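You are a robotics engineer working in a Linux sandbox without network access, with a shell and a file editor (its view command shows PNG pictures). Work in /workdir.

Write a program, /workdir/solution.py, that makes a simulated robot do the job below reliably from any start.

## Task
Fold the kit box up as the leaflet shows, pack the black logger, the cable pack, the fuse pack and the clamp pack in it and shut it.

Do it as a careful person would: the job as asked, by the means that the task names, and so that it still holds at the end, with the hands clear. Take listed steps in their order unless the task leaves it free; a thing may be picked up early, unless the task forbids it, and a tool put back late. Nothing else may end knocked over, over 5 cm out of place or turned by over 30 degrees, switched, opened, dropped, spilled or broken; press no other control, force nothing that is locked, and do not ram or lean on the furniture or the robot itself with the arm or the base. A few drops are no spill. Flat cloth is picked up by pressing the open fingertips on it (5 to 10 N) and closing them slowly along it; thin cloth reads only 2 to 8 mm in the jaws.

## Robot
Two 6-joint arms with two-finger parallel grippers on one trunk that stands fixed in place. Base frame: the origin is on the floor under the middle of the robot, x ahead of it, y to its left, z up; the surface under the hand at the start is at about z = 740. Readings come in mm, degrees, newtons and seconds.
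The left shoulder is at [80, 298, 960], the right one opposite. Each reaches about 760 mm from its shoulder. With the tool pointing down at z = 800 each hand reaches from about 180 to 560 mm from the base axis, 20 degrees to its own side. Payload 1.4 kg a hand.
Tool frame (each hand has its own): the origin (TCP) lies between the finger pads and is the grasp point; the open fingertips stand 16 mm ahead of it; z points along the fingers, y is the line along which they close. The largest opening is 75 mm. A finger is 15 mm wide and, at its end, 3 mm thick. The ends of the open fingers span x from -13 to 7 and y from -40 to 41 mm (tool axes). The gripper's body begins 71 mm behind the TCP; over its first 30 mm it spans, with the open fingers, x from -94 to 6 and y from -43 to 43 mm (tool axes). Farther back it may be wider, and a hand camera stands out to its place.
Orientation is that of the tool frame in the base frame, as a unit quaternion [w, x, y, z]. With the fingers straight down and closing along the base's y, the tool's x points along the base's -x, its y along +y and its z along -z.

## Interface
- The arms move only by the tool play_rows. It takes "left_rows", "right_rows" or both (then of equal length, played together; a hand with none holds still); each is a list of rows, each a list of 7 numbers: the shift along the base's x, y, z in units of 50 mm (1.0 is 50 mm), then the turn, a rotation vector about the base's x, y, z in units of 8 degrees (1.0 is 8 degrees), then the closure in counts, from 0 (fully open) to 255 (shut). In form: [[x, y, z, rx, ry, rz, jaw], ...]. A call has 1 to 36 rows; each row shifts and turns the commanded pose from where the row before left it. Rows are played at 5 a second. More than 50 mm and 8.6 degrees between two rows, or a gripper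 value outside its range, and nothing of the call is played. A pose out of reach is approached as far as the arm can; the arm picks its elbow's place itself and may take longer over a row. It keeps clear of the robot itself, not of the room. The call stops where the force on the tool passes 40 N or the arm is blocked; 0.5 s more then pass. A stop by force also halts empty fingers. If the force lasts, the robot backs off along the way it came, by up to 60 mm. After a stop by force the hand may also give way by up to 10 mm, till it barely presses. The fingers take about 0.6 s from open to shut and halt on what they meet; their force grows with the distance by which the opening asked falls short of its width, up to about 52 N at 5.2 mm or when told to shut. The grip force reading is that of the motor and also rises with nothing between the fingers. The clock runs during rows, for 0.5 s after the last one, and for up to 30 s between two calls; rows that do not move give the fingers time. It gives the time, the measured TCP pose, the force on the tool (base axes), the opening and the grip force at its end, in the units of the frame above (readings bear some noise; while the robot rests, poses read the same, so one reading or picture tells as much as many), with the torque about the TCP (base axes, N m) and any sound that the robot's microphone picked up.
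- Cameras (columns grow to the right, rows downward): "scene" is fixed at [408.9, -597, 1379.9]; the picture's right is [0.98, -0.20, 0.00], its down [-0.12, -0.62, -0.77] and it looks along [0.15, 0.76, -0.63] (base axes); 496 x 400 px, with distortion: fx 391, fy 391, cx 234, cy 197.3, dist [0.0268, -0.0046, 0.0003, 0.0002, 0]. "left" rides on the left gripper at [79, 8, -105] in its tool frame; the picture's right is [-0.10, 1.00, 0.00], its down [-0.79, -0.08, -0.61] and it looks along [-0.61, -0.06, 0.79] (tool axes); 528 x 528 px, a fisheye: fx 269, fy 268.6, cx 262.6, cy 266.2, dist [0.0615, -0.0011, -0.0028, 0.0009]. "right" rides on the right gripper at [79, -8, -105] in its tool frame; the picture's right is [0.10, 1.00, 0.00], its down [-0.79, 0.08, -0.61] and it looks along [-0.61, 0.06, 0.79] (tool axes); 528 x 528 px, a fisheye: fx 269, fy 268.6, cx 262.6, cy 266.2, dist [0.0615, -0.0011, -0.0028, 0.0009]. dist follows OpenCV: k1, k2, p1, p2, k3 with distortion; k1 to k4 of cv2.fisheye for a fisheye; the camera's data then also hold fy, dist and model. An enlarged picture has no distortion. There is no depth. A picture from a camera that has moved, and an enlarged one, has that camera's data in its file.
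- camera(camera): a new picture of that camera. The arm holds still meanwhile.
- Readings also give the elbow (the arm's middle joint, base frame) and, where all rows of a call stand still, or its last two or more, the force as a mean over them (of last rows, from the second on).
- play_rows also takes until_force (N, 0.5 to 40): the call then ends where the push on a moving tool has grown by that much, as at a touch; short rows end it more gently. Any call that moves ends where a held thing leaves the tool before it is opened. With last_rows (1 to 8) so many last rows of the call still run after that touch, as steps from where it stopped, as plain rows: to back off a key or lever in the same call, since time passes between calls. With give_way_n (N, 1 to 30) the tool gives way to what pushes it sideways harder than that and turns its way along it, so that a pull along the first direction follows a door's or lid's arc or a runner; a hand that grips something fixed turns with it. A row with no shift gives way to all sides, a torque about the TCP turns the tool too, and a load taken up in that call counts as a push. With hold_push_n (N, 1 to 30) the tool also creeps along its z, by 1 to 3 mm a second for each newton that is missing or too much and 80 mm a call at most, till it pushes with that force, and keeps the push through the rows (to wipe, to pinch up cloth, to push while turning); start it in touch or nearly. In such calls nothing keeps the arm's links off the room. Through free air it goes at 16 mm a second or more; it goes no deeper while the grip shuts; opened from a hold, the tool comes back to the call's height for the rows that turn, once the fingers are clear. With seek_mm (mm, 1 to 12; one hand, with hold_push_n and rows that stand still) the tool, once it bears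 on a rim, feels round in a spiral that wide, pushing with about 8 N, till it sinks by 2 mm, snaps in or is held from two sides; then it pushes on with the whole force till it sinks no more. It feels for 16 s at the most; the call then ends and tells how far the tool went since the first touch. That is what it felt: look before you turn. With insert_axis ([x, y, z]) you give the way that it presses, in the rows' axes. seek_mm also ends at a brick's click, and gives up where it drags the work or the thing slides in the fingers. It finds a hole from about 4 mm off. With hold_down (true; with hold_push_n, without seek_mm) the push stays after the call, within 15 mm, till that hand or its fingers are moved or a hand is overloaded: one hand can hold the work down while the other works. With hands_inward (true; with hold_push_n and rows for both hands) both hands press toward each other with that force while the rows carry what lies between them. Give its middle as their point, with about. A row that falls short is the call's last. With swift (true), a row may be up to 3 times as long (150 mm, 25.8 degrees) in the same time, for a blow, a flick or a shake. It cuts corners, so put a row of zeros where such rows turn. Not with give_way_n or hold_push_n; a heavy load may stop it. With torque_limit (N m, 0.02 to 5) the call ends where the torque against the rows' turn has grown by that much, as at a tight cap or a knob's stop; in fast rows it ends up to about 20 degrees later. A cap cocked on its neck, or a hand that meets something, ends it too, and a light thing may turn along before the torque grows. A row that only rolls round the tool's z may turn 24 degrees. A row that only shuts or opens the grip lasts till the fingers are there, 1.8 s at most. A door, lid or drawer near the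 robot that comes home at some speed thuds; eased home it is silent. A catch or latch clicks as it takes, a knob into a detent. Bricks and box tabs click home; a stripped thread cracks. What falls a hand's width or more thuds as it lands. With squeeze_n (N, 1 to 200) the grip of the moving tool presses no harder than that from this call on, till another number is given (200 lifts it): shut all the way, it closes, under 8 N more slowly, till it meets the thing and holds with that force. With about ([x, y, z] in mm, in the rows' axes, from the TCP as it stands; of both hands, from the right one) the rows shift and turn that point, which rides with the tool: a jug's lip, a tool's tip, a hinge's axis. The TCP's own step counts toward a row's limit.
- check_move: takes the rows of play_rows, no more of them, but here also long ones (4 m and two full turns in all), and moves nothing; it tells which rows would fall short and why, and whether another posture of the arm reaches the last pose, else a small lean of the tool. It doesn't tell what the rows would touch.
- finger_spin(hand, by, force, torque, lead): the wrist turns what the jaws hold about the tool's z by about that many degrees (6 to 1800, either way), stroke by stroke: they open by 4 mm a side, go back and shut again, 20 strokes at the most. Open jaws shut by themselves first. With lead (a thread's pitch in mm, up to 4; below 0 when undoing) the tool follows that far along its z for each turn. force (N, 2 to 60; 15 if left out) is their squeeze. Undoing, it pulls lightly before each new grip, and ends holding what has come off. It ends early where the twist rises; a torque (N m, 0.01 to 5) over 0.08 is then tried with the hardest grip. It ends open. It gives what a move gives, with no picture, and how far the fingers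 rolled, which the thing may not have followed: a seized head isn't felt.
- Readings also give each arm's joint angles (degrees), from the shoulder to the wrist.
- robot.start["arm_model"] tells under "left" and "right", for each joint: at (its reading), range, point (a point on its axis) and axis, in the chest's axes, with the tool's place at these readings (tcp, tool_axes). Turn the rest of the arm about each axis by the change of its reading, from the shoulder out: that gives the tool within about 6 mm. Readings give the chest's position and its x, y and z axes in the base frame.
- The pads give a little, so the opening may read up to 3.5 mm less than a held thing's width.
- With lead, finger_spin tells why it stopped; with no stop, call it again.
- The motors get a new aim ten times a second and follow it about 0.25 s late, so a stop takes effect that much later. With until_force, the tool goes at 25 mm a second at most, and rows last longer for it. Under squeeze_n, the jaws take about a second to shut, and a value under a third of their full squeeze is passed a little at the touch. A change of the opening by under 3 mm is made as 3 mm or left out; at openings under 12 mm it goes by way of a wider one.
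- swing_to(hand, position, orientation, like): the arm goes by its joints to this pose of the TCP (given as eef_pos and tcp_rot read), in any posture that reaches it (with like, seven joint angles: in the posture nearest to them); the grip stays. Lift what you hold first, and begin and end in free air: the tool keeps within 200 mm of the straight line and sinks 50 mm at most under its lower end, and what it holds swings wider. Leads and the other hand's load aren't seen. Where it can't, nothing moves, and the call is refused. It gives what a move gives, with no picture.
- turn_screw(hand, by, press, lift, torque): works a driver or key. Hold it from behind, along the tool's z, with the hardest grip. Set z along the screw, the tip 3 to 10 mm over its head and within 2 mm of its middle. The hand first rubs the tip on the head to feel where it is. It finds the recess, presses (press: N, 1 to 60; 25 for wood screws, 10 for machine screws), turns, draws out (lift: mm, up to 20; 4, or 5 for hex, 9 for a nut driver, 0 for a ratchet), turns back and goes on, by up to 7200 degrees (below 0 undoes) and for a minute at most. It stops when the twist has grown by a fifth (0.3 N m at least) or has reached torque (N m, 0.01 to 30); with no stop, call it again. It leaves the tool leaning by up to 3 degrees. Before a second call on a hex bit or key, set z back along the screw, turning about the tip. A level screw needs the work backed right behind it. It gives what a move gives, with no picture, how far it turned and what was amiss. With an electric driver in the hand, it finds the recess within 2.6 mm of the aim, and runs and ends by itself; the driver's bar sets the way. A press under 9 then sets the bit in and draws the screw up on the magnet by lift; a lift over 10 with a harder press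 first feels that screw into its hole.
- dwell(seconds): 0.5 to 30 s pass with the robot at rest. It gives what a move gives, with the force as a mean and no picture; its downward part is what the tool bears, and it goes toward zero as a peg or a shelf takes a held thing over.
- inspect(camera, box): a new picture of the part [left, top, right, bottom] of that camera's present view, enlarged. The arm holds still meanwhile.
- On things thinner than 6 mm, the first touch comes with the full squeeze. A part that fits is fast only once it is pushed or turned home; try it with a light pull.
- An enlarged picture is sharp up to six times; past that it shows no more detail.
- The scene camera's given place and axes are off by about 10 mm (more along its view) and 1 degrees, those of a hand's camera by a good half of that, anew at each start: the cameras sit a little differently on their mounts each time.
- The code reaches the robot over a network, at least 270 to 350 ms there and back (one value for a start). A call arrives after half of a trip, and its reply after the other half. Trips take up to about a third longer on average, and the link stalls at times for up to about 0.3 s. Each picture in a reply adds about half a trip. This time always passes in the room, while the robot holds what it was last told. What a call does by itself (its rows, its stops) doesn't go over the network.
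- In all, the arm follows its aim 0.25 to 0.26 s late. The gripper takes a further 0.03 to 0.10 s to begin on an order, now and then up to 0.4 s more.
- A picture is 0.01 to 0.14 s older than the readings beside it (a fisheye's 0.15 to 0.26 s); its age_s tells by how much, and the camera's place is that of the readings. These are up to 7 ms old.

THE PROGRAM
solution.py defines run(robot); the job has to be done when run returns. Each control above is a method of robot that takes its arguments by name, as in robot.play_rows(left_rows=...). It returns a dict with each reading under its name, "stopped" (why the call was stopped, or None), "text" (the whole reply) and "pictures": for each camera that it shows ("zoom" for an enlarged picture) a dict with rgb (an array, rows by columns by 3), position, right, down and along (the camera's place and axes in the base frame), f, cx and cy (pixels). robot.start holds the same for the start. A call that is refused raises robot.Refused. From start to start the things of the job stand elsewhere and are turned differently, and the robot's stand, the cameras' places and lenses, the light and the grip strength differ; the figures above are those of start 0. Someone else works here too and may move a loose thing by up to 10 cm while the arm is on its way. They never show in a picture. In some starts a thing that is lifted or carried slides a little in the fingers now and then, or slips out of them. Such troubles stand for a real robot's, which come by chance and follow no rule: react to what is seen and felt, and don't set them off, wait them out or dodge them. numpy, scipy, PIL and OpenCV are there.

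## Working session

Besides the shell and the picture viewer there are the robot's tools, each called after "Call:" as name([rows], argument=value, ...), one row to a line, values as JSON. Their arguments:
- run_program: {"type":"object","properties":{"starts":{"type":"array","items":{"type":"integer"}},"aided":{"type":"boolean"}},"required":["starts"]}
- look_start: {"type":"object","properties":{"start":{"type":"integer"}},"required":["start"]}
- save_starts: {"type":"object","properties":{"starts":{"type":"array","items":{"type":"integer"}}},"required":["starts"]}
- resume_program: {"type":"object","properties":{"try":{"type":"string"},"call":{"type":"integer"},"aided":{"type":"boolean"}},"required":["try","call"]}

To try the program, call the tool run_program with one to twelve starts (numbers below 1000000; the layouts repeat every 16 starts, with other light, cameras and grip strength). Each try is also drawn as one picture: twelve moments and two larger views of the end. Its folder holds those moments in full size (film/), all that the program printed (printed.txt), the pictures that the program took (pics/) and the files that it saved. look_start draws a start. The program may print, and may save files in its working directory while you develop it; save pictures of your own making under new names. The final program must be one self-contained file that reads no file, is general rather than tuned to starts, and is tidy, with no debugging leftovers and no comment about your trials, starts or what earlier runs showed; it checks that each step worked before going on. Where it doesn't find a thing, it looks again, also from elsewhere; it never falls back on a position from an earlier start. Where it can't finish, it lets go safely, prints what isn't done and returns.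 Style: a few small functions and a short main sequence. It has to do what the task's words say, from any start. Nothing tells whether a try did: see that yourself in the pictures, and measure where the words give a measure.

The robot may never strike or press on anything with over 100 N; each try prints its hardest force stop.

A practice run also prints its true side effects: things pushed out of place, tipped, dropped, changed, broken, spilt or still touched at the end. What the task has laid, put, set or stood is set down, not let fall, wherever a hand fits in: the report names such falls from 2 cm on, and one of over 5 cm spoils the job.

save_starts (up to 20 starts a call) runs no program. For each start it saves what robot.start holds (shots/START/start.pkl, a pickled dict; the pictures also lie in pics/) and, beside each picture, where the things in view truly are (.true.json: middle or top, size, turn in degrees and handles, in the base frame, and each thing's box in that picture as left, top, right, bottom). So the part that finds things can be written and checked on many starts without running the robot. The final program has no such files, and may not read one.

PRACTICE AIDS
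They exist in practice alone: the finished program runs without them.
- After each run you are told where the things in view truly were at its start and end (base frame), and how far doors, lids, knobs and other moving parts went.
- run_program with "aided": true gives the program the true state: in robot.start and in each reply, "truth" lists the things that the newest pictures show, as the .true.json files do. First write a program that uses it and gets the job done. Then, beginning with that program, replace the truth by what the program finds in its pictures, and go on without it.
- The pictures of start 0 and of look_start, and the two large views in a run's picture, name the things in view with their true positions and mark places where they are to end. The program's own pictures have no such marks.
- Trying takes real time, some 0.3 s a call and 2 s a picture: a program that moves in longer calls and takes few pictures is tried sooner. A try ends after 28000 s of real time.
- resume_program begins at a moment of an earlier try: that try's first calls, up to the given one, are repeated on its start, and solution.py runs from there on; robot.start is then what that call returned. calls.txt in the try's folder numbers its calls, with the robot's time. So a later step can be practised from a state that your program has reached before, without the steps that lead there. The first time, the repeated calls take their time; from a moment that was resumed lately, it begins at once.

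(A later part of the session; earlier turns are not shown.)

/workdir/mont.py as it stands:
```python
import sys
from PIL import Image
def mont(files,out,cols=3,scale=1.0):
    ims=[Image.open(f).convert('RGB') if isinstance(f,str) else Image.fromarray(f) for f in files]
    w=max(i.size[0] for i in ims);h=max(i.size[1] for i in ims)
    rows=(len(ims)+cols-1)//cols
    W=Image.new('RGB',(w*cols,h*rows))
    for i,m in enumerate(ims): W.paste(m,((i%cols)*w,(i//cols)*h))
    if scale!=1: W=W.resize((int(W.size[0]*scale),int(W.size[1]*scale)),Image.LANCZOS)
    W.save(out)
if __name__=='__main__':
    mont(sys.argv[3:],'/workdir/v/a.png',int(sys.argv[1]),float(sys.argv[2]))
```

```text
truly, at the start (base frame, mm): kit box middle [343.0, 138.0, 741.0], turned -171.0 degrees; black logger middle [287.0, -247.0, 749.0], turned 137.0 degrees; kit box inside top [344.0, 136.0, 743.0], turned -171.0 degrees; cable pack middle [540.0, -244.0, 749.0], turned -158.0 degrees; fuse pack middle [481.0, 389.0, 748.0], turned -91.0 degrees; clamp pack middle [361.0, 420.0, 749.0], turned 62.0 degrees; kit box right lid wing middle [275.0, -97.0, 741.0], turned to 0.0 degrees (shut 90.0, open 0.0); kit box right back ear middle [247.0, 10.0, 741.0], turned to 0.0 degrees (shut 90.0, open 0.0); kit box inner wall middle [316.0, 302.0, 741.0], turned to 0.0 degrees (shut 90.0, open 0.0); kit box wall top middle [321.0, 275.0, 741.0], turned to -0.0 degrees (shut 90.0, open 0.0); kit box left front ear middle [439.0, 268.0, 741.0], turned to -0.0 degrees (shut 90.0, open 0.0); kit box front wall middle [325.0, 248.0, 741.0], turned to -0.0 degrees (shut 90.0, open 0.0); kit box lid middle [379.0, -76.0, 741.0], turned to 0.0 degrees (shut 90.0, open 0.0); kit box back wall middle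 [361.0, 28.0, 741.0], turned to -0.0 degrees (shut 90.0, open 0.0); kit box right side middle [229.0, 119.0, 741.0], turned to 0.0 degrees (shut 90.0, open 0.0); kit box left side middle [458.0, 157.0, 741.0], turned to 0.0 degrees (shut 90.0, open 0.0)
truly, at the end (base frame, mm): kit box middle [389.0, 35.0, 741.0], turned -167.0 degrees; kit box inside top [389.0, 34.0, 743.0], turned -167.0 degrees; kit box wall top middle [371.0, 117.0, 791.0], turned to 88.1 degrees (shut 90.0, open 0.0); folded blue t-shirt middle [407.0, -486.0, 769.0], turned -89.0 degrees; kit box front wall middle [370.0, 120.0, 766.0], turned to 89.4 degrees (shut 90.0, open 0.0); kit box right front ear middle [310.0, 103.0, 766.0], turned to 89.6 degrees (shut 90.0, open 0.0); folded blue t-shirt middle [424.0, -481.0, 749.0], turned -91.0 degrees; kit box inner wall middle [371.0, 113.0, 767.0], turned to 91.1 degrees (shut 90.0, open 0.0); kit box lid flap middle [372.0, 109.0, 766.0], turned to 85.7 degrees (shut 90.0, open 0.0); kit box right back ear middle [344.0, -60.0, 766.0], turned to 89.4 degrees (shut 90.0, open 0.0); kit box back wall middle [408.0, -50.0, 766.0], turned to 87.5 degrees (shut 90.0, open 0.0); kit box lid middle [390.0, 28.0, 788.0], turned to 94.0 degrees (shut 90.0, open 0.0); kit box right side middle [299.0, 15.0, 766.0], turned to 89.6 degrees (shut 90.0, open 0.0); kit box right lid wing middle [306.0, 12.0, 769.0], turned to 93.3 degrees (shut 90.0, open 0.0); kit box left lid wing middle [474.0, 50.0, 769.0], turned to 92.9 degrees (shut 90.0, open 0.0); kit box left side middle [478.0, 55.0, 766.0], turned to 89.6 degrees (shut 90.0, open 0.0)
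truly, parts that move: kit box right lid wing turns from 90 (shut) to 0 (open) degrees: 0 at the start, -1.2 to 156.9 on the way, 93.3 at the end; kit box right back ear turns from 90 (shut) to 0 (open) degrees: 0 at the start, -5.5 to 164.7 on the way, 89.4 at the end; kit box inner wall turns from 90 (shut) to 0 (open) degrees: 0 at the start, 0 to 109.7 on the way, 91.1 at the end; kit box wall top turns from 90 (shut) to 0 (open) degrees: -0 at the start, -0 to 97.8 on the way, 88.1 at the end; kit box left front ear turns from 90 (shut) to 0 (open) degrees: -0 at the start, -24.8 to 164.5 on the way, 89.6 at the end; kit box front wall turns from 90 (shut) to 0 (open) degrees: -0 at the start, -0 to 90.6 on the way, 89.4 at the end; kit box lid turns from 90 (shut) to 0 (open) degrees: 0 at the start, -0.7 to 94 on the way, 94 at the end; kit box back wall turns from 90 (shut) to 0 (open) degrees: -0 at the start, -2.9 to 90.5 on the way, 87.5 at the end

start 2013: the program ran to its end; ended at 1252 s after 435 calls; force stops 0; side effects: none; picture: runs/125_start2013/film.png
truly, at the start (base frame, mm): kit box middle [443.0, 120.0, 741.0], turned -173.0 degrees; black logger middle [343.0, -296.0, 749.0], turned 59.0 degrees; kit box inside top [443.0, 119.0, 743.0], turned -173.0 degrees; cable pack middle [537.0, -328.0, 749.0], turned 2.0 degrees; fuse pack middle [352.0, 429.0, 748.0], turned 20.0 degrees; clamp pack middle [482.0, 400.0, 749.0], turned -171.0 degrees; kit box right front ear middle [315.0, 218.0, 741.0], turned to -0.0 degrees (shut 90.0, open 0.0); kit box front wall middle [430.0, 231.0, 741.0], turned to -0.0 degrees (shut 90.0, open 0.0); kit box right side middle [328.0, 107.0, 741.0], turned to 0.0 degrees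 (shut 90.0, open 0.0); kit box wall top middle [427.0, 258.0, 741.0], turned to -0.0 degrees (shut 90.0, open 0.0); kit box inner wall middle [423.0, 286.0, 741.0], turned to -0.0 degrees (shut 90.0, open 0.0); kit box right back ear middle [341.0, -3.0, 741.0], turned to 0.0 degrees (shut 90.0, open 0.0); kit box right lid wing middle [364.0, -111.0, 741.0], turned to 0.0 degrees (shut 90.0, open 0.0); kit box left front ear middle [545.0, 245.0, 741.0], turned to -0.0 degrees (shut 90.0, open 0.0); kit box back wall middle [456.0, 10.0, 741.0], turned to -0.0 degrees (shut 90.0, open 0.0); kit box left side middle [558.0, 134.0, 741.0], turned to 0.0 degrees (shut 90.0, open 0.0)
truly, at the end (base frame, mm): kit box middle [385.0, 28.0, 741.0], turned -172.0 degrees; kit box inside top [385.0, 26.0, 743.0], turned -172.0 degrees; kit box wall top middle [373.0, 110.0, 791.0], turned to 88.9 degrees (shut 90.0, open 0.0); kit box right front ear middle [311.0, 101.0, 766.0], turned to 89.6 degrees (shut 90.0, open 0.0); kit box front wall middle [373.0, 114.0, 766.0], turned to 89.4 degrees (shut 90.0, open 0.0); kit box inner wall middle [374.0, 106.0, 767.0], turned to 90.3 degrees (shut 90.0, open 0.0); kit box lid flap middle [374.0, 102.0, 765.0], turned to 85.5 degrees (shut 90.0, open 0.0); kit box right back ear middle [333.0, -64.0, 766.0], turned to 89.4 degrees (shut 90.0, open 0.0); kit box back wall middle [397.0, -59.0, 766.0], turned to 87.6 degrees (shut 90.0, open 0.0); folded blue t-shirt middle [457.0, -536.0, 769.0], turned -89.0 degrees; folded blue t-shirt middle [474.0, -531.0, 749.0], turned -91.0 degrees; kit box lid middle [386.0, 21.0, 788.0], turned to 94.2 degrees (shut 90.0, open 0.0); kit box right side middle [294.0, 15.0, 766.0],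 turned to 89.8 degrees (shut 90.0, open 0.0); kit box right lid wing middle [301.0, 11.0, 769.0], turned to 93.9 degrees (shut 90.0, open 0.0); kit box left lid wing middle [470.0, 35.0, 769.0], turned to 94.9 degrees (shut 90.0, open 0.0); kit box left side middle [476.0, 40.0, 766.0], turned to 89.6 degrees (shut 90.0, open 0.0)
truly, parts that move: kit box right front ear turns from 90 (shut) to 0 (open) degrees: -0 at the start, -9.6 to 165.1 on the way, 89.6 at the end; kit box front wall turns from 90 (shut) to 0 (open) degrees: -0 at the start, -0.4 to 90.6 on the way, 89.4 at the end; kit box right side turns from 90 (shut) to 0 (open) degrees: 0 at the start, 0 to 141.3 on the way, 89.8 at the end; kit box wall top turns from 90 (shut) to 0 (open) degrees: -0 at the start, -0 to 97.8 on the way, 88.9 at the end; kit box inner wall turns from 90 (shut) to 0 (open) degrees: -0 at the start, -0 to 110 on the way, 90.3 at the end; kit box right back ear turns from 90 (shut) to 0 (open) degrees: 0 at the start, -9.5 to 165.5 on the way, 89.4 at the end; kit box right lid wing turns from 90 (shut) to 0 (open) degrees: 0 at the start, -2.4 to 157.4 on the way, 93.9 at the end; kit box left front ear turns from 90 (shut) to 0 (open) degrees: -0 at the start, -27.8 to 163.4 on the way, 89.6 at the end

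start 2015: the program ran to its end; ended at 1532 s after 540 calls; force stops 0; side effects: none; picture: runs/125_start2015/film.png
truly, at the start (base frame, mm): kit box middle [444.0, 173.0, 741.0], turned 159.0 degrees; black logger middle [351.0, -225.0, 749.0], turned 169.0 degrees; kit box inside top [444.0, 171.0, 743.0], turned 159.0 degrees; cable pack middle [567.0, -149.0, 749.0], turned -143.0 degrees; fuse pack middle [365.0, 394.0, 748.0], turned -101.0 degrees; clamp pack middle [549.0, 433.0, 749.0], turned -110.0 degrees; kit box right lid wing middle [267.0, 4.0, 741.0], turned to 0.0 degrees (shut 90.0, open 0.0); kit box lid middle [367.0, -31.0, 741.0], turned to 0.0 degrees (shut 90.0, open 0.0); kit box right back ear middle [296.0, 110.0, 741.0], turned to 0.0 degrees (shut 90.0, open 0.0); kit box right side middle [336.0, 214.0, 741.0], turned to 0.0 degrees (shut 90.0, open 0.0); kit box lid flap middle [331.0, -125.0, 741.0], turned to 0.0 degrees (shut 90.0, open 0.0); kit box back wall middle [405.0, 69.0, 741.0], turned to -0.0 degrees (shut 90.0, open 0.0); kit box right front ear middle [375.0, 319.0, 741.0], turned to -0.0 degrees (shut 90.0, open 0.0); kit box left lid wing middle [465.0, -71.0, 741.0], turned to 0.0 degrees (shut 90.0, open 0.0); kit box front wall middle [484.0, 277.0, 741.0], turned to -0.0 degrees (shut 90.0, open 0.0); kit box wall top middle [493.0, 303.0, 741.0], turned to -0.0 degrees (shut 90.0, open 0.0)
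truly, at the end (base frame, mm): kit box middle [375.0, 29.0, 741.0], turned -171.0 degrees; kit box inside top [375.0, 27.0, 743.0], turned -171.0 degrees; kit box wall top middle [362.0, 111.0, 791.0], turned to 87.4 degrees (shut 90.0, open 0.0); kit box front wall middle [361.0, 115.0, 766.0], turned to 89.4 degrees (shut 90.0, open 0.0); kit box right front ear middle [300.0, 102.0, 766.0], turned to 89.6 degrees (shut 90.0, open 0.0); kit box inner wall middle [362.0, 108.0, 767.0], turned to 91.7 degrees (shut 90.0, open 0.0); kit box lid flap middle [363.0, 103.0, 765.0], turned to 85.3 degrees (shut 90.0, open 0.0); folded blue t-shirt middle [457.0, -486.0, 769.0], turned -89.0 degrees; folded blue t-shirt middle [474.0, -481.0, 749.0], turned -91.0 degrees; kit box right back ear middle [325.0, -64.0, 766.0], turned to 89.5 degrees (shut 90.0, open 0.0); kit box back wall middle [388.0, -58.0, 766.0], turned to 87.6 degrees (shut 90.0, open 0.0); kit box lid middle [376.0, 22.0, 788.0], turned to 94.5 degrees (shut 90.0, open 0.0); kit box right side middle [284.0, 15.0, 766.0], turned to 90.2 degrees (shut 90.0, open 0.0); kit box right lid wing middle [291.0, 11.0, 768.0], turned to 93.2 degrees (shut 90.0, open 0.0); kit box left side middle [465.0, 43.0, 766.0], turned to 89.6 degrees (shut 90.0, open 0.0); kit box left lid wing middle [460.0, 38.0, 769.0], turned to 93.6 degrees (shut 90.0, open 0.0)
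truly, parts that move: kit box right lid wing turns from 90 (shut) to 0 (open) degrees: 0 at the start, -1.8 to 156.3 on the way, 93.2 at the end; kit box lid turns from 90 (shut) to 0 (open) degrees: 0 at the start, -0.7 to 94.5 on the way, 94.5 at the end; kit box right back ear turns from 90 (shut) to 0 (open) degrees: 0 at the start, -4.8 to 165.2 on the way, 89.5 at the end; kit box right side turns from 90 (shut) to 0 (open) degrees: 0 at the start, 0 to 138.2 on the way, 90.2 at the end; kit box lid flap turns from 90 (shut) to 0 (open) degrees: 0 at the start, -14.9 to 139.1 on the way, 85.3 at the end; kit box back wall turns from 90 (shut) to 0 (open) degrees: -0 at the start, -2.1 to 90.5 on the way, 87.6 at the end; kit box right front ear turns from 90 (shut) to 0 (open) degrees: -0 at the start, -4.4 to 165.4 on the way, 89.6 at the end; kit box left lid wing turns from 90 (shut) to 0 (open) degrees: 0 at the start, -1.4 to 157.6 on the way, 93.6 at the end
```

```bash
cd /workdir && cmp solution.py old/v125/solution.py && python3 - <<'EOF'
import glob
from mont import *
fs=[]
for d in sorted(glob.glob('runs/125_*')):
    p=[f for f in sorted(glob.glob(d+'/pics/*_left.png'))]
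    ns=[int(f.split('/')[-1][:-9]) for f in p]
    # last gap of more than 12 calls = the shutting
    k=max(i for i in range(len(ns)-1) if ns[i+1]-ns[i]>12)
    fs.append(p[k-1]); print(d[-4:],ns[-8:],ns[k-1])
mont(fs,'v/a.png',4,0.7)
EOF
ls runs/125_start2003/pics | grep png | tail -60 | tr '\n' ' '; tail -130 runs/125_start2003/calls.txt | awk '{printf "%s:%.0f%s ",$1,$2,substr($4,1,2)}'
```

```text
2000 [566, 569, 575, 580, 583, 585, 614, 616] 583
2002 [579, 582, 587, 591, 595, 597, 624, 626] 595
2003 [581, 584, 595, 597, 612, 614, 626, 628] 595
2005 [486, 489, 494, 498, 501, 503, 524, 526] 501
2007 [613, 616, 622, 626, 629, 631, 652, 654] 629
2008 [520, 523, 529, 533, 536, 538, 558, 560] 536
2009 [533, 536, 542, 546, 549, 551, 580, 582] 549
2010 [526, 529, 534, 538, 541, 543, 564, 566] 541
2011 [532, 535, 540, 544, 547, 549, 578, 580] 547
2012 [509, 512, 517, 522, 525, 527, 556, 558] 525
2013 [447, 450, 456, 461, 464, 466, 486, 488] 464
2015 [559, 562, 568, 572, 576, 578, 598, 600] 576
310_left.png 327_left.png 329_left.png 335_left.png 337_left.png 352_left.png 354_left.png 376_left.png 378_left.png 392_left.png 394_left.png 411_left.png 413_left.png 427_left.png 429_left.png 449_left.png 451_left.png 463_left.png 465_left.png 468_right.png 471_right.png 476_right.png 480_right.png 483_left.png 485_left.png 489_right.png 492_right.png 497_left.png 499_left.png 502_right.png 505_left.png 507_right.png 509_right.png 513_right.png 526_left.png 528_left.png 531_right.png 535_right.png 544_left.png 546_left.png 550_right.png 554_right.png 563_left.png 565_left.png 568_right.png 572_right.png 581_left.png 584_left.png 587_right.png 590_right.png 595_left.png 597_left.png 600_right.png 603_right.png 612_left.png 614_left.png 617_right.png 621_right.png 626_left.png 628_left.png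 442:1250pl 443:1250ca 444:1254pl 445:1258pl 446:1258ca 447:1261pl 448:1263pl 449:1264ca 450:1266pl 451:1266ca 452:1270pl 453:1270ca 454:1272ch 455:1277ch 456:1280pl 457:1281ca 458:1282pl 459:1285pl 460:1288pl 461:1291pl 462:1294pl 463:1296pl 464:1298pl 465:1303pl 466:1304pl 467:1306pl 468:1309pl 469:1310ca 470:1312pl 471:1312ca 472:1316pl 473:1320pl 474:1320ca 475:1322ch 476:1326ch 477:1329pl 478:1330ca 479:1332pl 480:1334pl 481:1337pl 482:1340pl 483:1347pl 484:1348pl 485:1353pl 486:1356pl 487:1357ca 488:1359pl 489:1360ca 490:1364pl 491:1367pl 492:1368ca 493:1369ch 494:1374ch 495:1377pl 496:1377ca 497:1380pl 498:1381pl 499:1382pl 500:1384sw 501:1385sw 502:1386pl 503:1390pl 504:1394pl 505:1394ca 506:1396pl 507:1396ca 508:1400pl 509:1405pl 510:1405ca 511:1406ch 512:1411ch 513:1414pl 514:1414ca 515:1416pl 516:1419pl 517:1422pl 518:1424pl 519:1427pl 520:1428pl 521:1434pl 522:1437pl 523:1437ca 524:1439pl 525:1440ca 526:1444pl 527:1448pl 528:1448ca 529:1450ch 530:1452pl 531:1452ca 532:1455pl 533:1457pl 534:1461pl 535:1464pl 536:1465ca 537:1467pl 538:1467ca 539:1471pl 540:1475pl 541:1475ca 542:1476ch 543:1479pl 544:1480ca 545:1482pl 546:1484pl 547:1487pl 548:1490pl 549:1493pl 550:1494pl 551:1499pl 552:1502pl 553:1503ca 554:1505pl 555:1505ca 556:1509pl 557:1513pl 558:1513ca 559:1515ch 560:1518pl 561:1518ca 562:1521pl 563:1522pl 564:1527pl 565:1530pl 566:1530ca 567:1533pl 568:1533ca 569:1537pl 570:1538pl 571:1541pl 
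```

View /workdir/v/a.png

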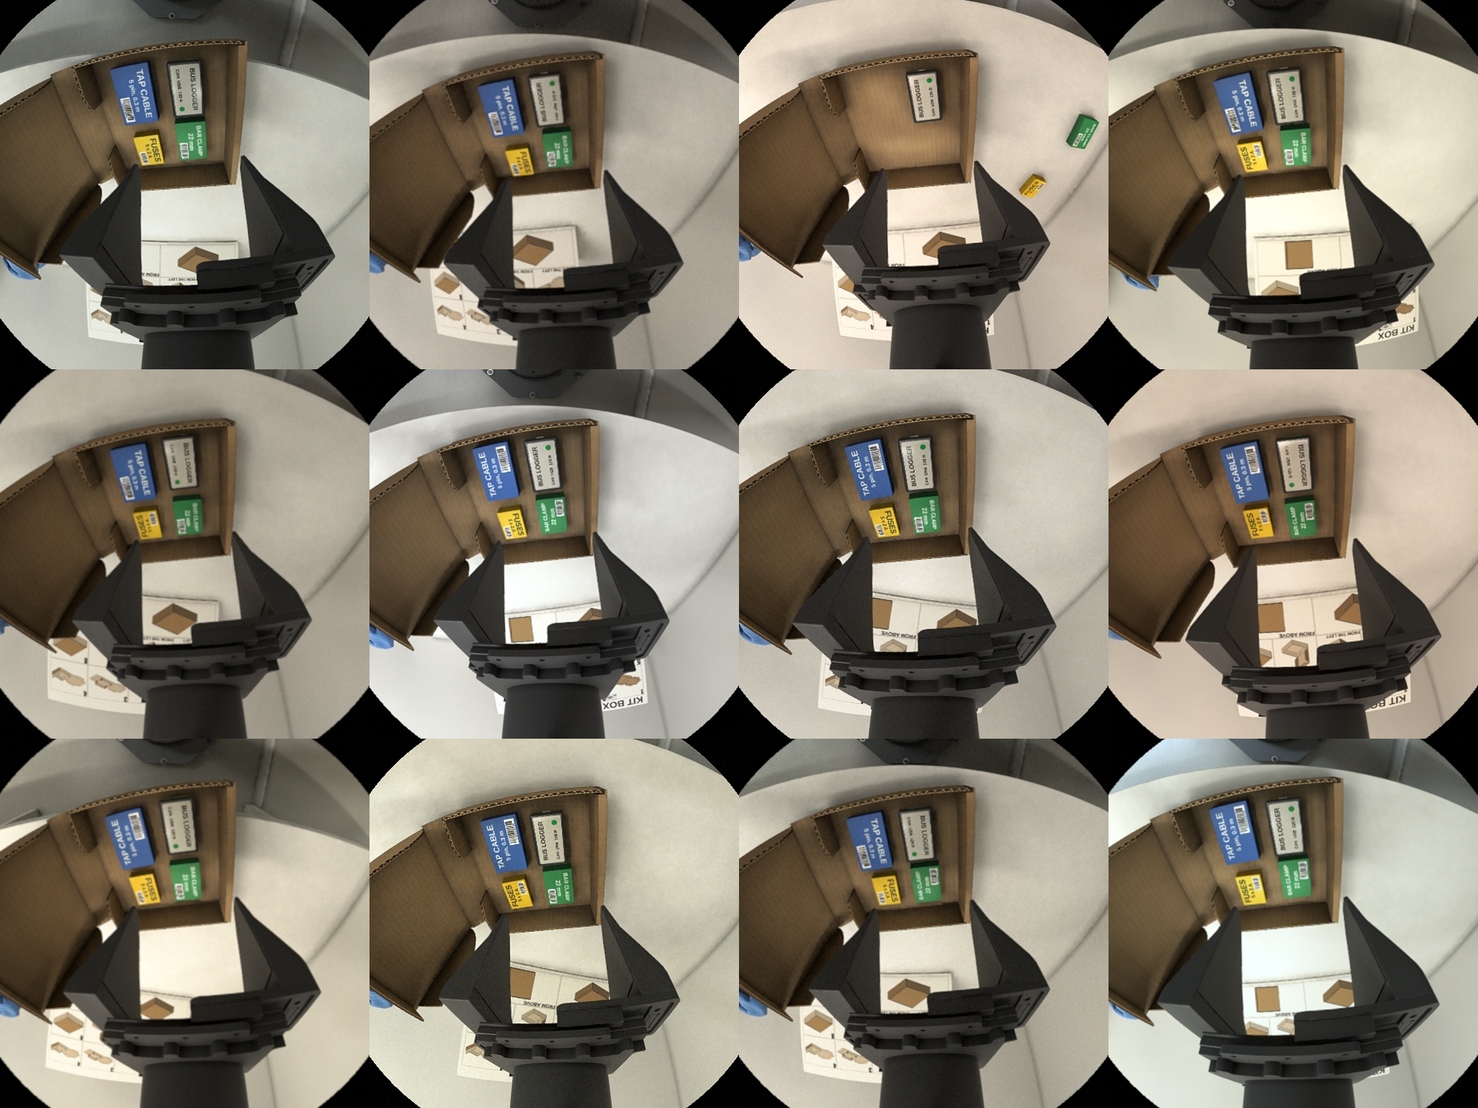

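```bash
cd /workdir && cmp solution.py old/v125/solution.py && echo same && wc -l solution.py && cat runs/125_start2003/printed.txt | tail -20 && ls runs/125_start2003/pics | tail -50 && cat mont.py
```

```text
same
1848 solution.py
Stopped: the cable pack could not be put in the box. Not done: packing, shutting the box.
528_left.json
528_left.png
531_right.json
531_right.png
535_right.json
535_right.png
544_left.json
544_left.png
546_left.json
546_left.png
550_right.json
550_right.png
554_right.json
554_right.png
563_left.json
563_left.png
565_left.json
565_left.png
568_right.json
568_right.png
572_right.json
572_right.png
581_left.json
581_left.png
584_left.json
584_left.png
587_right.json
587_right.png
590_right.json
590_right.png
595_left.json
595_left.png
597_left.json
597_left.png
600_right.json
600_right.png
603_right.json
603_right.png
612_left.json
612_left.png
614_left.json
614_left.png
617_right.json
617_right.png
621_right.json
621_right.png
626_left.json
626_left.png
628_left.json
628_left.png
import sys
from PIL import Image
def mont(files,out,cols=3,scale=1.0):
    ims=[Image.open(f).convert('RGB') if isinstance(f,str) else Image.fromarray(f) for f in files]
    w=max(i.size[0] for i in ims);h=max(i.size[1] for i in ims)
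    rows=(len(ims)+cols-1)//cols
    W=Image.new('RGB',(w*cols,h*rows))
    for i,m in enumerate(ims): W.paste(m,((i%cols)*w,(i//cols)*h))
    if scale!=1: W=W.resize((int(W.size[0]*scale),int(W.size[1]*scale)),Image.LANCZOS)
    W.save(out)
if __name__=='__main__':
    mont(sys.argv[3:],'/workdir/v/a.png',int(sys.argv[1]),float(sys.argv[2]))
```

```bash
cd /workdir && cat pack.py
```

```text
# ---------------------------------------------------------------- moving packs

SHUTTING = 380, 30, 10
SLOTS = {"black logger": (-37, 30), "cable pack": (-34, -31), "fuse pack": (44, -32), "clamp pack": (40, 30)}


def hand_for(pose):
    return "left" if pose[1, 3] > 0 else "right"


def safe_height(box, start, end):
    """How high a hand with a pack has to go between two frames to clear the box."""
    rims = box.rims().reshape(-1, 3)
    way = np.linspace(start[:2, 3], end[:2, 3], 20)
    near = np.linalg.norm(rims[:, None, :2] - way, axis=2).min(1) < 62
    return rims[near, 2].max(initial=TABLE + 20) - TABLE + 30


def fly(body, box, hand, pose, jaw=None):
    """Take an empty hand to a pose high above the table."""
    height = max(110, safe_height(box, body.arms[hand].place(), pose) + 10)
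    body.move({hand: way_to(body, hand, pose, jaw, height)}, step=45, turn=8, rest=2)


def sight(body, box, table, name, near, hand):
    """Look at a place from close by. Gives the frame of the pack if it lies there."""
    spot = np.clip(near[:3, 3], (300, -450, 0), (750, table.side - 115, np.inf))
    radius = np.linalg.norm((spot - body.arms[hand].points[0])[:2])
    view = backed(reaching(body, hand, spot, np.interp(radius, (300, 380, 620), (-5, 5, 34))), 115)
    with suppress(Trouble):
        fly(body, box, hand, at_height(view, safe_height(box, view, view)), OPEN)
    pose, quality = fit_pack(body, name, body.picture(hand), near)
    return pose if quality > 0.5 else None


def overview(body, box, x, y, lean):
    shots = []
    for hand in HANDS:
        fly(body, box, hand, reaching(body, hand, vec(x, y * side_of(hand), TABLE + 240), lean), OPEN)
        shots.append(body.picture(hand))
    return shots


def find_pack(body, box, table, name, hand=None):
    """Look for a pack where it last was, then from other places over the whole table."""
    spots, shots = [table.packs[name]], []
    for view in ((300, 270, 10), (380, 190, 20), (330, 310, 25), None):
        for spot in spots:
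            eye = hand or hand_for(spot)
            pose = sight(body, box, table, name, spot, eye)
            if pose is not None:
                table.packs[name] = pose
                return eye
            fly(body, box, eye, parked(eye))
        if view:
            shots += overview(body, box, *view)
            spots, hand = table.spots(body, name, shots) + [box.pose @ frame(Z * CARD)], None
    raise Trouble(f"the {name} was not found")


def obstacles(box, table, name):
    """Points on the standing parts of the box and on the other packs."""
    rims = box.rims().reshape(-1, 3)
    tops = [corners(other, pose)[4:] for other, pose in table.packs.items() if other != name]
    edges = [np.linspace(top, np.roll(top, 1, 0), 6).reshape(-1, 3) for top in tops]
    return np.vstack([rims[rims[:, 2] > TABLE + 10], *edges])


def touched(pose, jaw, points, margin=0):
    """How many of the points lie within the hand, or within a margin round its upper part."""
    x, y, depth = (apply(inverse(pose), points) * [1, 1, -1]).T
    margin = margin * np.clip((depth - 70) / 40, 0, 1)
    across = abs(y) < np.minimum(jaw / 2 + 4 + 0.25 * depth, 50) + margin
    along = (x > np.maximum(-8 - depth, -98) - margin / 3) & (x < np.where(depth > 112, 104, 9) + margin / 3)
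    return int(((depth > -3) & across & along).sum())


class Grasp:
    """One way to take a pack: across its width or length, with the hand leaning to its camera's side by `tilt`."""

    def __init__(self, name, turn, tilt, spare):
        self.name, self.width = name, SIZES[name][1 if turn % 180 == 0 else 0]
        self.jaw = min(OPEN, self.width + spare)
        tip = vec(10 * sin(abs(tilt)) - 4, 0, 5 + max(0, -tilt) / 12)
        self.grip = frame(R=rot(Z * turn)) @ tool(tip, vec(sin(tilt), 0, -cos(tilt)), -X)

    def way(self, start, goal):
        ends = start @ self.grip, goal @ self.grip
        return [ends[0]] + [raised(blend(*ends, t), 60) for t in (0, 0.33, 0.66, 1)] + [ends[1]]

    def cost(self, arm, way, points, side):
        hits = touched(way[0], self.jaw, points, 30) + touched(way[-1], self.width + 12, points)
        wrist = arm.chain(arm.posture(way[0])[0])[1][4]
        beyond = max(side, *apply(way[0], HULL)[:, 1] + 10, wrist[1] + 70) - side
        return 3 * hits + 2 * int(beyond) + strain(arm, way)


def best_grasp(body, box, table, name, hand, goals, turns, tilts):
    """The grasp and the goal that suit the arm and keep the hand clear, and what they still cost."""
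    points, start, plans = obstacles(box, table, name), table.packs[name], []
    for tilt, spare, goal, turn, half in product(tilts, (26, 12), goals, turns, (0, 180)):
        grasp, end = Grasp(name, turn, tilt, spare), goal @ frame(R=rot(Z * half))
        way = grasp.way(start, end)
        if way[-1][0, 0] < 0.5:
            cost = grasp.cost(body.arms[hand], way, points, table.side)
            if cost == 0 and body.allows(hand, way[1::-1] + way[1:]):
                return cost, grasp, end
            plans.append((cost, grasp, end, way))
    for cost, grasp, end, way in sorted(plans, key=lambda plan: plan[0])[:10]:
        if body.allows(hand, way[1::-1] + way[1:]):
            return cost, grasp, end
    return np.inf, None, None


def pick_up(body, box, hand, grasp, pose):
    grip = pose @ grasp.grip
    fly(body, box, hand, backed(grip, 72), OPEN)
    seen, quality = fit_pack(body, grasp.name, body.picture(hand), pose)
    miss = gap(pose, seen)
    if quality < 0.45 or np.linalg.norm(miss[:2]) > 20:
        raise Trouble(f"the {grasp.name} has moved")
    grip = frame(miss[:3]) @ grip
    body.move({hand: [Stop(raised(grip, 35), grasp.jaw)]})
    go(body, hand, grip, height=0)
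    body.move({hand: [Stop(grip, 0)]}, rest=6, squeeze_n=25)
    if abs(body.arms[hand].width - grasp.width + 1) > 5:
        raise Trouble(f"the {grasp.name} is not in the jaws")


def set_down(body, hand, grasp, goal):
    grip = goal @ grasp.grip
    down = [Stop(raised(grip, h)) for h in (50, 35, 22, 12, 6, 2, 0)]
    body.move({hand: down + [Stop(grip, push=-Z * 3)]}, step=20, rest=2)
    body.move({hand: [Stop(grip), Stop(grip, grasp.width + 12), Stop(grip), Stop(raised(grip, 25)), Stop(raised(grip, 75))]})


def carry_pack(body, box, hand, grasp, goal):
    """Take the held pack over its goal, no higher than is needed."""
    here, there = body.arms[hand].place(), goal @ grasp.grip
    height = safe_height(box, here, there)
    body.move({hand: [Stop(at_height(here, height)), Stop(at_height(there, height))]}, step=22, turn=5)
    check_grip(body, hand, grasp.width - 8, grasp.name)


def check_box(body, box, hand):
    seen = box.bent({})
    track(body, seen, [body.picture(hand)], {}, 0.88)
    if np.linalg.norm(gap(box.pose, seen.pose)[:2]) > 14:
        raise Trouble("the box has been moved")


def move_pack(body, box, table, hand, grasp, goal):
    """Take a pack to its goal. If that goes wrong with the pack still held, it is put back."""
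    start = table.packs[grasp.name]
    pick_up(body, box, hand, grasp, start)
    try:
        carry_pack(body, box, hand, grasp, goal)
        if goal[2, 3] > TABLE + 1:
            check_box(body, box, hand)
        set_down(body, hand, grasp, goal)
    except Trouble:
        if abs(body.arms[hand].width - grasp.width) < 6:
            carry_pack(body, box, hand, grasp, start)
            set_down(body, hand, grasp, start)
        raise
    table.packs[grasp.name] = goal


def free_places(body, table, name, hand, busy):
    """Places in easy reach, near a pack, where it would lie clear of the busy part of the table."""
    others = [cover(corners(other, pose)) for other, pose in table.packs.items() if other != name]
    taken = busy | ~table.free | cv2.dilate(np.max(others, 0), block(50, 50))
    radius = distances(body.arms[hand].points[0])
    cost = distances(table.packs[name][:, 3]) + 2 * np.maximum(0, abs(YS) - 340)
    places = []
    for yaw, size in ((0, SIZES[name][:2] + (16, 30)), (90, SIZES[name][1::-1] + (30, 16))):
        usable = (cv2.dilate(taken, block(*size)) == 0) & (radius > 255) & (radius < 450)
        usable &= (XS > 300)[:, None] & (YS < table.side - 60)
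        if usable.any():
            i, j = np.unravel_index(np.where(usable, cost, np.inf).argmin(), cost.shape)
            places.append(on_table(XS[i], YS[j], yaw))
    return places


def set_aside(body, box, table, name, hand, busy):
    """Move a pack to a free place. Where it lies too far out or in, it is taken with the hand leaning."""
    places = free_places(body, table, name, hand, busy)
    turns = (0, 180, 90, 270) if SIZES[name][0] < 63 else (0, 180)
    best = best_grasp(body, box, table, name, hand, places, turns, (12, 0, 24, -15, 36, -32))
    if best[0] > 70:
        raise Trouble(f"the {name} cannot be moved")
    move_pack(body, box, table, hand, *best[1:])


def clear_way(body, box, table, goal, doubt=0):
    """Move the packs aside that lie where the blank is to slide, or where the hands work on it."""
    parts = [Box(blend(box.pose, goal, t)).rims() for t in np.linspace(0, 1, 12)]
    busy = cover(*[panel for rims in parts for panel in np.split(rims, CUTS)],
                 apply(goal, [(-25, 0, 0), (-25, 220, 0), (45, 220, 0), (45, 0, 0)]))

    def in_way(name, margin):
        return (busy & cv2.dilate(cover(corners(name, table.packs[name])), block(2 * margin, 2 * margin))).any()

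    for name in SIZES:
        if in_way(name, doubt):
            for _ in range(4):
                hand = find_pack(body, box, table, name)
                if not in_way(name, 8):
                    break
                with recovering(body):
                    set_aside(body, box, table, name, hand, cv2.dilate(busy, block(30, 30)))
                park(body, hand)
            park(body, hand)


def slot_of(box, name):
    return box.pose @ frame((*SLOTS[name], CARD))


def lies_in_slot(box, table, name, slack):
    """Whether a pack lies near its slot, and clear of where the wings and the flap come down."""
    pose = table.packs[name]
    extent = abs(apply(inverse(box.pose), corners(name, pose))[:, :2]).max(0)
    return np.linalg.norm(gap(slot_of(box, name), pose)[:2]) < 14 + slack and all(extent < vec(80, 68) + slack)


def stow(body, box, table, name, hand, limit):
    """Take a pack to its slot, or to a handier place first if that costs more than `limit`. Tells whether it went well.

    One that has just missed its slot is aimed past it by as much."""
    pose, slot = table.packs[name], slot_of(box, name)
    inside = abs(apply(inverse(box.pose), pose[:3, 3])[:2]).max() < 90
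    goal = frame(inside * gap(pose, slot)[:3].clip(-8, 8) * [1, 1, 0]) @ slot
    with recovering(body):
        cost, *plan = best_grasp(body, box, table, name, hand, [goal], (0, 180), (12, 0, 24))
        if cost < limit + 150 * inside:
            move_pack(body, box, table, hand, *plan)
        else:
            busy = cover(box.rims(), Box(on_table(*SHUTTING), box.angles).rims())
            set_aside(body, box, table, name, hand, cv2.dilate(busy, block(110, 110)))
        return True
    return False
```

```bash
cd /workdir && cat main.py && python3 -c "
from mont import mont
d='runs/125_start2003/pics/'
mont([d+f'{n}_right.png' for n in (489,492,502,507,509,513,531,535,550)],'v/a.png',3,0.75)
"
```

```text
# ---------------------------------------------------------------- the job

def attempts(count, what):
    """Count the tries at a step, and give up the job after the last."""
    yield from range(count)
    raise Trouble(what)


def work_place(box, table, inset):
    """Where both arms can work on the blank, with its middle at least `inset` from the table's edge."""
    return on_table(max(385, table.edge + inset), np.clip(box.pose[1, 3], 75, 165))


def slide_blank(body, box, table, goal):
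    """Bring the blank to a place unless it lies near it."""
    for count in attempts(10, "the blank could not be moved"):
        miss = gap(box.pose, goal)
        if np.linalg.norm(miss[:2]) < 14 + 2 * count and abs(miss[5]) < 5 + count / 2:
            return
        if count == 0:
            clear_way(body, box, table, goal)
        with recovering(body):
            drag(body, box, goal)
            park(body, "right")
        look(body, box)


def fold_side(body, box, table, s):
    side, bends = ("side", s), 0
    for _ in attempts(12, "a side would not stand up"):
        if bends >= 2 and box.angles[side] > 74:
            return
        slide_blank(body, box, table, work_place(box, table, 122))
        with recovering(body):
            if box.angles[side] > 33:
                overbend_side(body, box, s, 152 + 3 * min(bends, 1))
                bends += 1
            elif box.angles[side] > 14:
                lever_side(body, box, s)
            elif box.angles["front ear", s] > 12:
                twist_side(body, box, s)
            else:
                lift_ear(body, box, s)
        look(body, box, {side: (0, 95), ("front ear", s): (-12, 40), ("back ear", s): (-12, 12)})


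def lay_out(body, box, table):
    goal = work_place(box, table, 122)
    clear_way(body, box, table, goal, 40)
    look(body, box)
    slide_blank(body, box, table, goal)


def fold_sides(body, box, table):
    for s in (NEAR, FAR):
        fold_side(body, box, table, s)


def fold_ears(body, box, table):
    """Turn the ears in, a pair at a time, and again if the blank gave way meanwhile."""
    for name in ("back ear", "front ear"):
        for _ in attempts(6, "an ear would not turn in"):
            ears = [(name, s) for s in (FAR, NEAR) if box.angles[name, s] < 77]
            if not ears:
                break
            slide_blank(body, box, table, work_place(box, table, 95))
            hand, other = sorted(HANDS, key=lambda h: ear_grip(body, box, h, ears[0])[0])
            park(body, hand)
            with recovering(body):
                press_down(body, box, other)
                for ear in ears:
                    turn_ear(body, box, hand, ear)
                park(body, hand)
                lift_off(body, other)
                park(body, other)
            before = box.pose
            look(body, box, {ear: (0, 95) for ear in ears})
            if abs(gap(before, box.pose)[5]) > 6:
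                box.angles.update({ear: min(box.angles[ear], 72) for ear in ears})


def close_front(body, box):
    """Raise the front wall and roll the inner wall in, while the right hand holds the box."""
    park(body, "left")
    held = hold_side(body, box)
    look(body, box, y=100)
    if box.angles["front"] < 22:
        raise_front(body, box, held)
        look(body, box, {"front": (0, 70)}, y=100)
    if box.angles["front"] < 22:
        raise Trouble("the front wall did not come up")
    body.move({"right": [Stop(held, push=-Z * 18)]})
    roll_front(body, box)
    squeeze_front(body, box)
    park(body, "left")
    let_go(body, "right")
    park(body, "right")


def fold_front(body, box, table):
    """Work on the front wall till its tabs are heard to click home."""
    body.clicks = 0
    for _ in attempts(7, "the front wall would not lock"):
        if box.angles["front"] < 10:
            slide_blank(body, box, table, work_place(box, table, 95))
        with recovering(body):
            if box.angles["front"] < 78:
                close_front(body, box)
            else:
                go(body, "left", holding(box).pose, 40)
                squeeze_front(body, box)
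            look(body, box, y=30)
            press_front(body, box)
        if body.clicks:
            box.angles.update(dict.fromkeys(("front", "top", "inner", *product(("side", "front ear"), (NEAR, FAR))), 90))
            return look(body, box)
        look(body, box, {"front": (0, 92), "top": (0, 92), "inner": (0, 110)}, y=60)


def crease_lid(body, box, table):
    """Work through the lid's creases, each time on the first that is not yet bent enough."""
    pushed = False
    for count in attempts(14, "the lid would not fold"):
        angles, ranges = box.angles, {"back": (0, 60), "lid": (0, 70)}
        wings = [s for s in (FAR, NEAR) if angles["wing", s] < 80 and angles["flap"] < 40]
        edges_done = not wings and angles["flap"] > 68
        if edges_done and angles["back"] > 29:
            return
        jammed, pushed = pushed and angles["back"] < 9, False
        with recovering(body):
            if count % 2:
                press_front(body, box)
            if jammed:
                free_back(body, box)
            take_hold(body, box)
            if angles["lid"] < 18 and angles["back"] < 10 and angles["flap"] < 40:
                raise_lid(body, box)
            elif edges_done or angles["back"] < (29 if len(wings) == 2 else 14):
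                carry(body, box, on_table(385, 90))
                pushed = True
                raise_back(body, box, 85 if edges_done else 96)
            elif wings:
                ranges["wing", wings[0]] = (0, 100)
                carry(body, box, on_table(372, 60, -35) if wings[0] == FAR else on_table(385, 65, -18))
                turn_wing(body, box, wings[0])
            else:
                ranges["flap"] = (0, 92)
                carry(body, box, on_table(400, 90))
                turn_flap(body, box)
            release(body, box)
            park(body, "right", height=250)
        look(body, box, ranges, y=20)


def settle_box(body, box, table):
    """Bring the open box to where both hands can fill and shut it, with its lid clear of the packs behind it."""
    x, y, yaw = SHUTTING
    overhang = -Box(on_table(0, 0, yaw), box.angles).rims()[..., 1].min()
    clear = [pose[1, 3] + overhang + 108 for pose in table.packs.values() if pose[1, 3] < -70]
    goal = on_table(x, min(max([y] + clear), 150), yaw)
    for _ in attempts(5, "the box could not be moved"):
        miss = gap(box.pose, goal)
        if np.linalg.norm(miss[:2]) < 18 and abs(miss[5]) < 7:
            return park(body, "left")
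        with recovering(body):
            take_hold(body, box)
            carry(body, box, goal)
            release(body, box)
        look(body, box, y=30)


def fill_box(body, box, table):
    with recovering(body):
        press_front(body, box)
    for name in SLOTS:
        hand = None
        for count in attempts(8, f"the {name} could not be put in the box"):
            if hand is None:
                settle_box(body, box, table)
            hand = find_pack(body, box, table, name, hand)
            if lies_in_slot(box, table, name, count):
                break
            if not stow(body, box, table, name, hand, 15 + 15 * count):
                hand = None
                look(body, box, y=30)
        fly(body, box, hand, parked(hand))
        look(body, box, y=30)


def shut_box(body, box, table):
    for _ in attempts(5, "the lid would not stay shut"):
        if box.angles["back"] + box.angles["lid"] < 120:
            crease_lid(body, box, table)
            settle_box(body, box, table)
        with recovering(body):
            lower_lid(body, box)
            tuck_flap(body, box)
            press_lid(body, box)
        look(body, box, {"back": (0, 92), "lid": (0, 96), "flap": (20, 92)}, y=30)
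        if box.angles["back"] + box.angles["lid"] > 173 and box.angles["flap"] > 45:
            return park(body, "left")


STAGES = {"laying the blank ready": lay_out, "folding the sides": fold_sides, "turning the ears in": fold_ears,
          "locking the front wall": fold_front, "folding the lid": crease_lid, "packing": fill_box,
          "shutting the box": shut_box}


def run(robot):
    body, to_do = Body(robot), list(STAGES)
    try:
        box, table = survey(body)
        for name, stage in STAGES.items():
            stage(body, box, table)
            to_do.remove(name)
    except (Trouble, robot.Refused) as why:
        withdraw(body)
        print(f"Stopped: {why}. Not done: {', '.join(to_do)}.")
```

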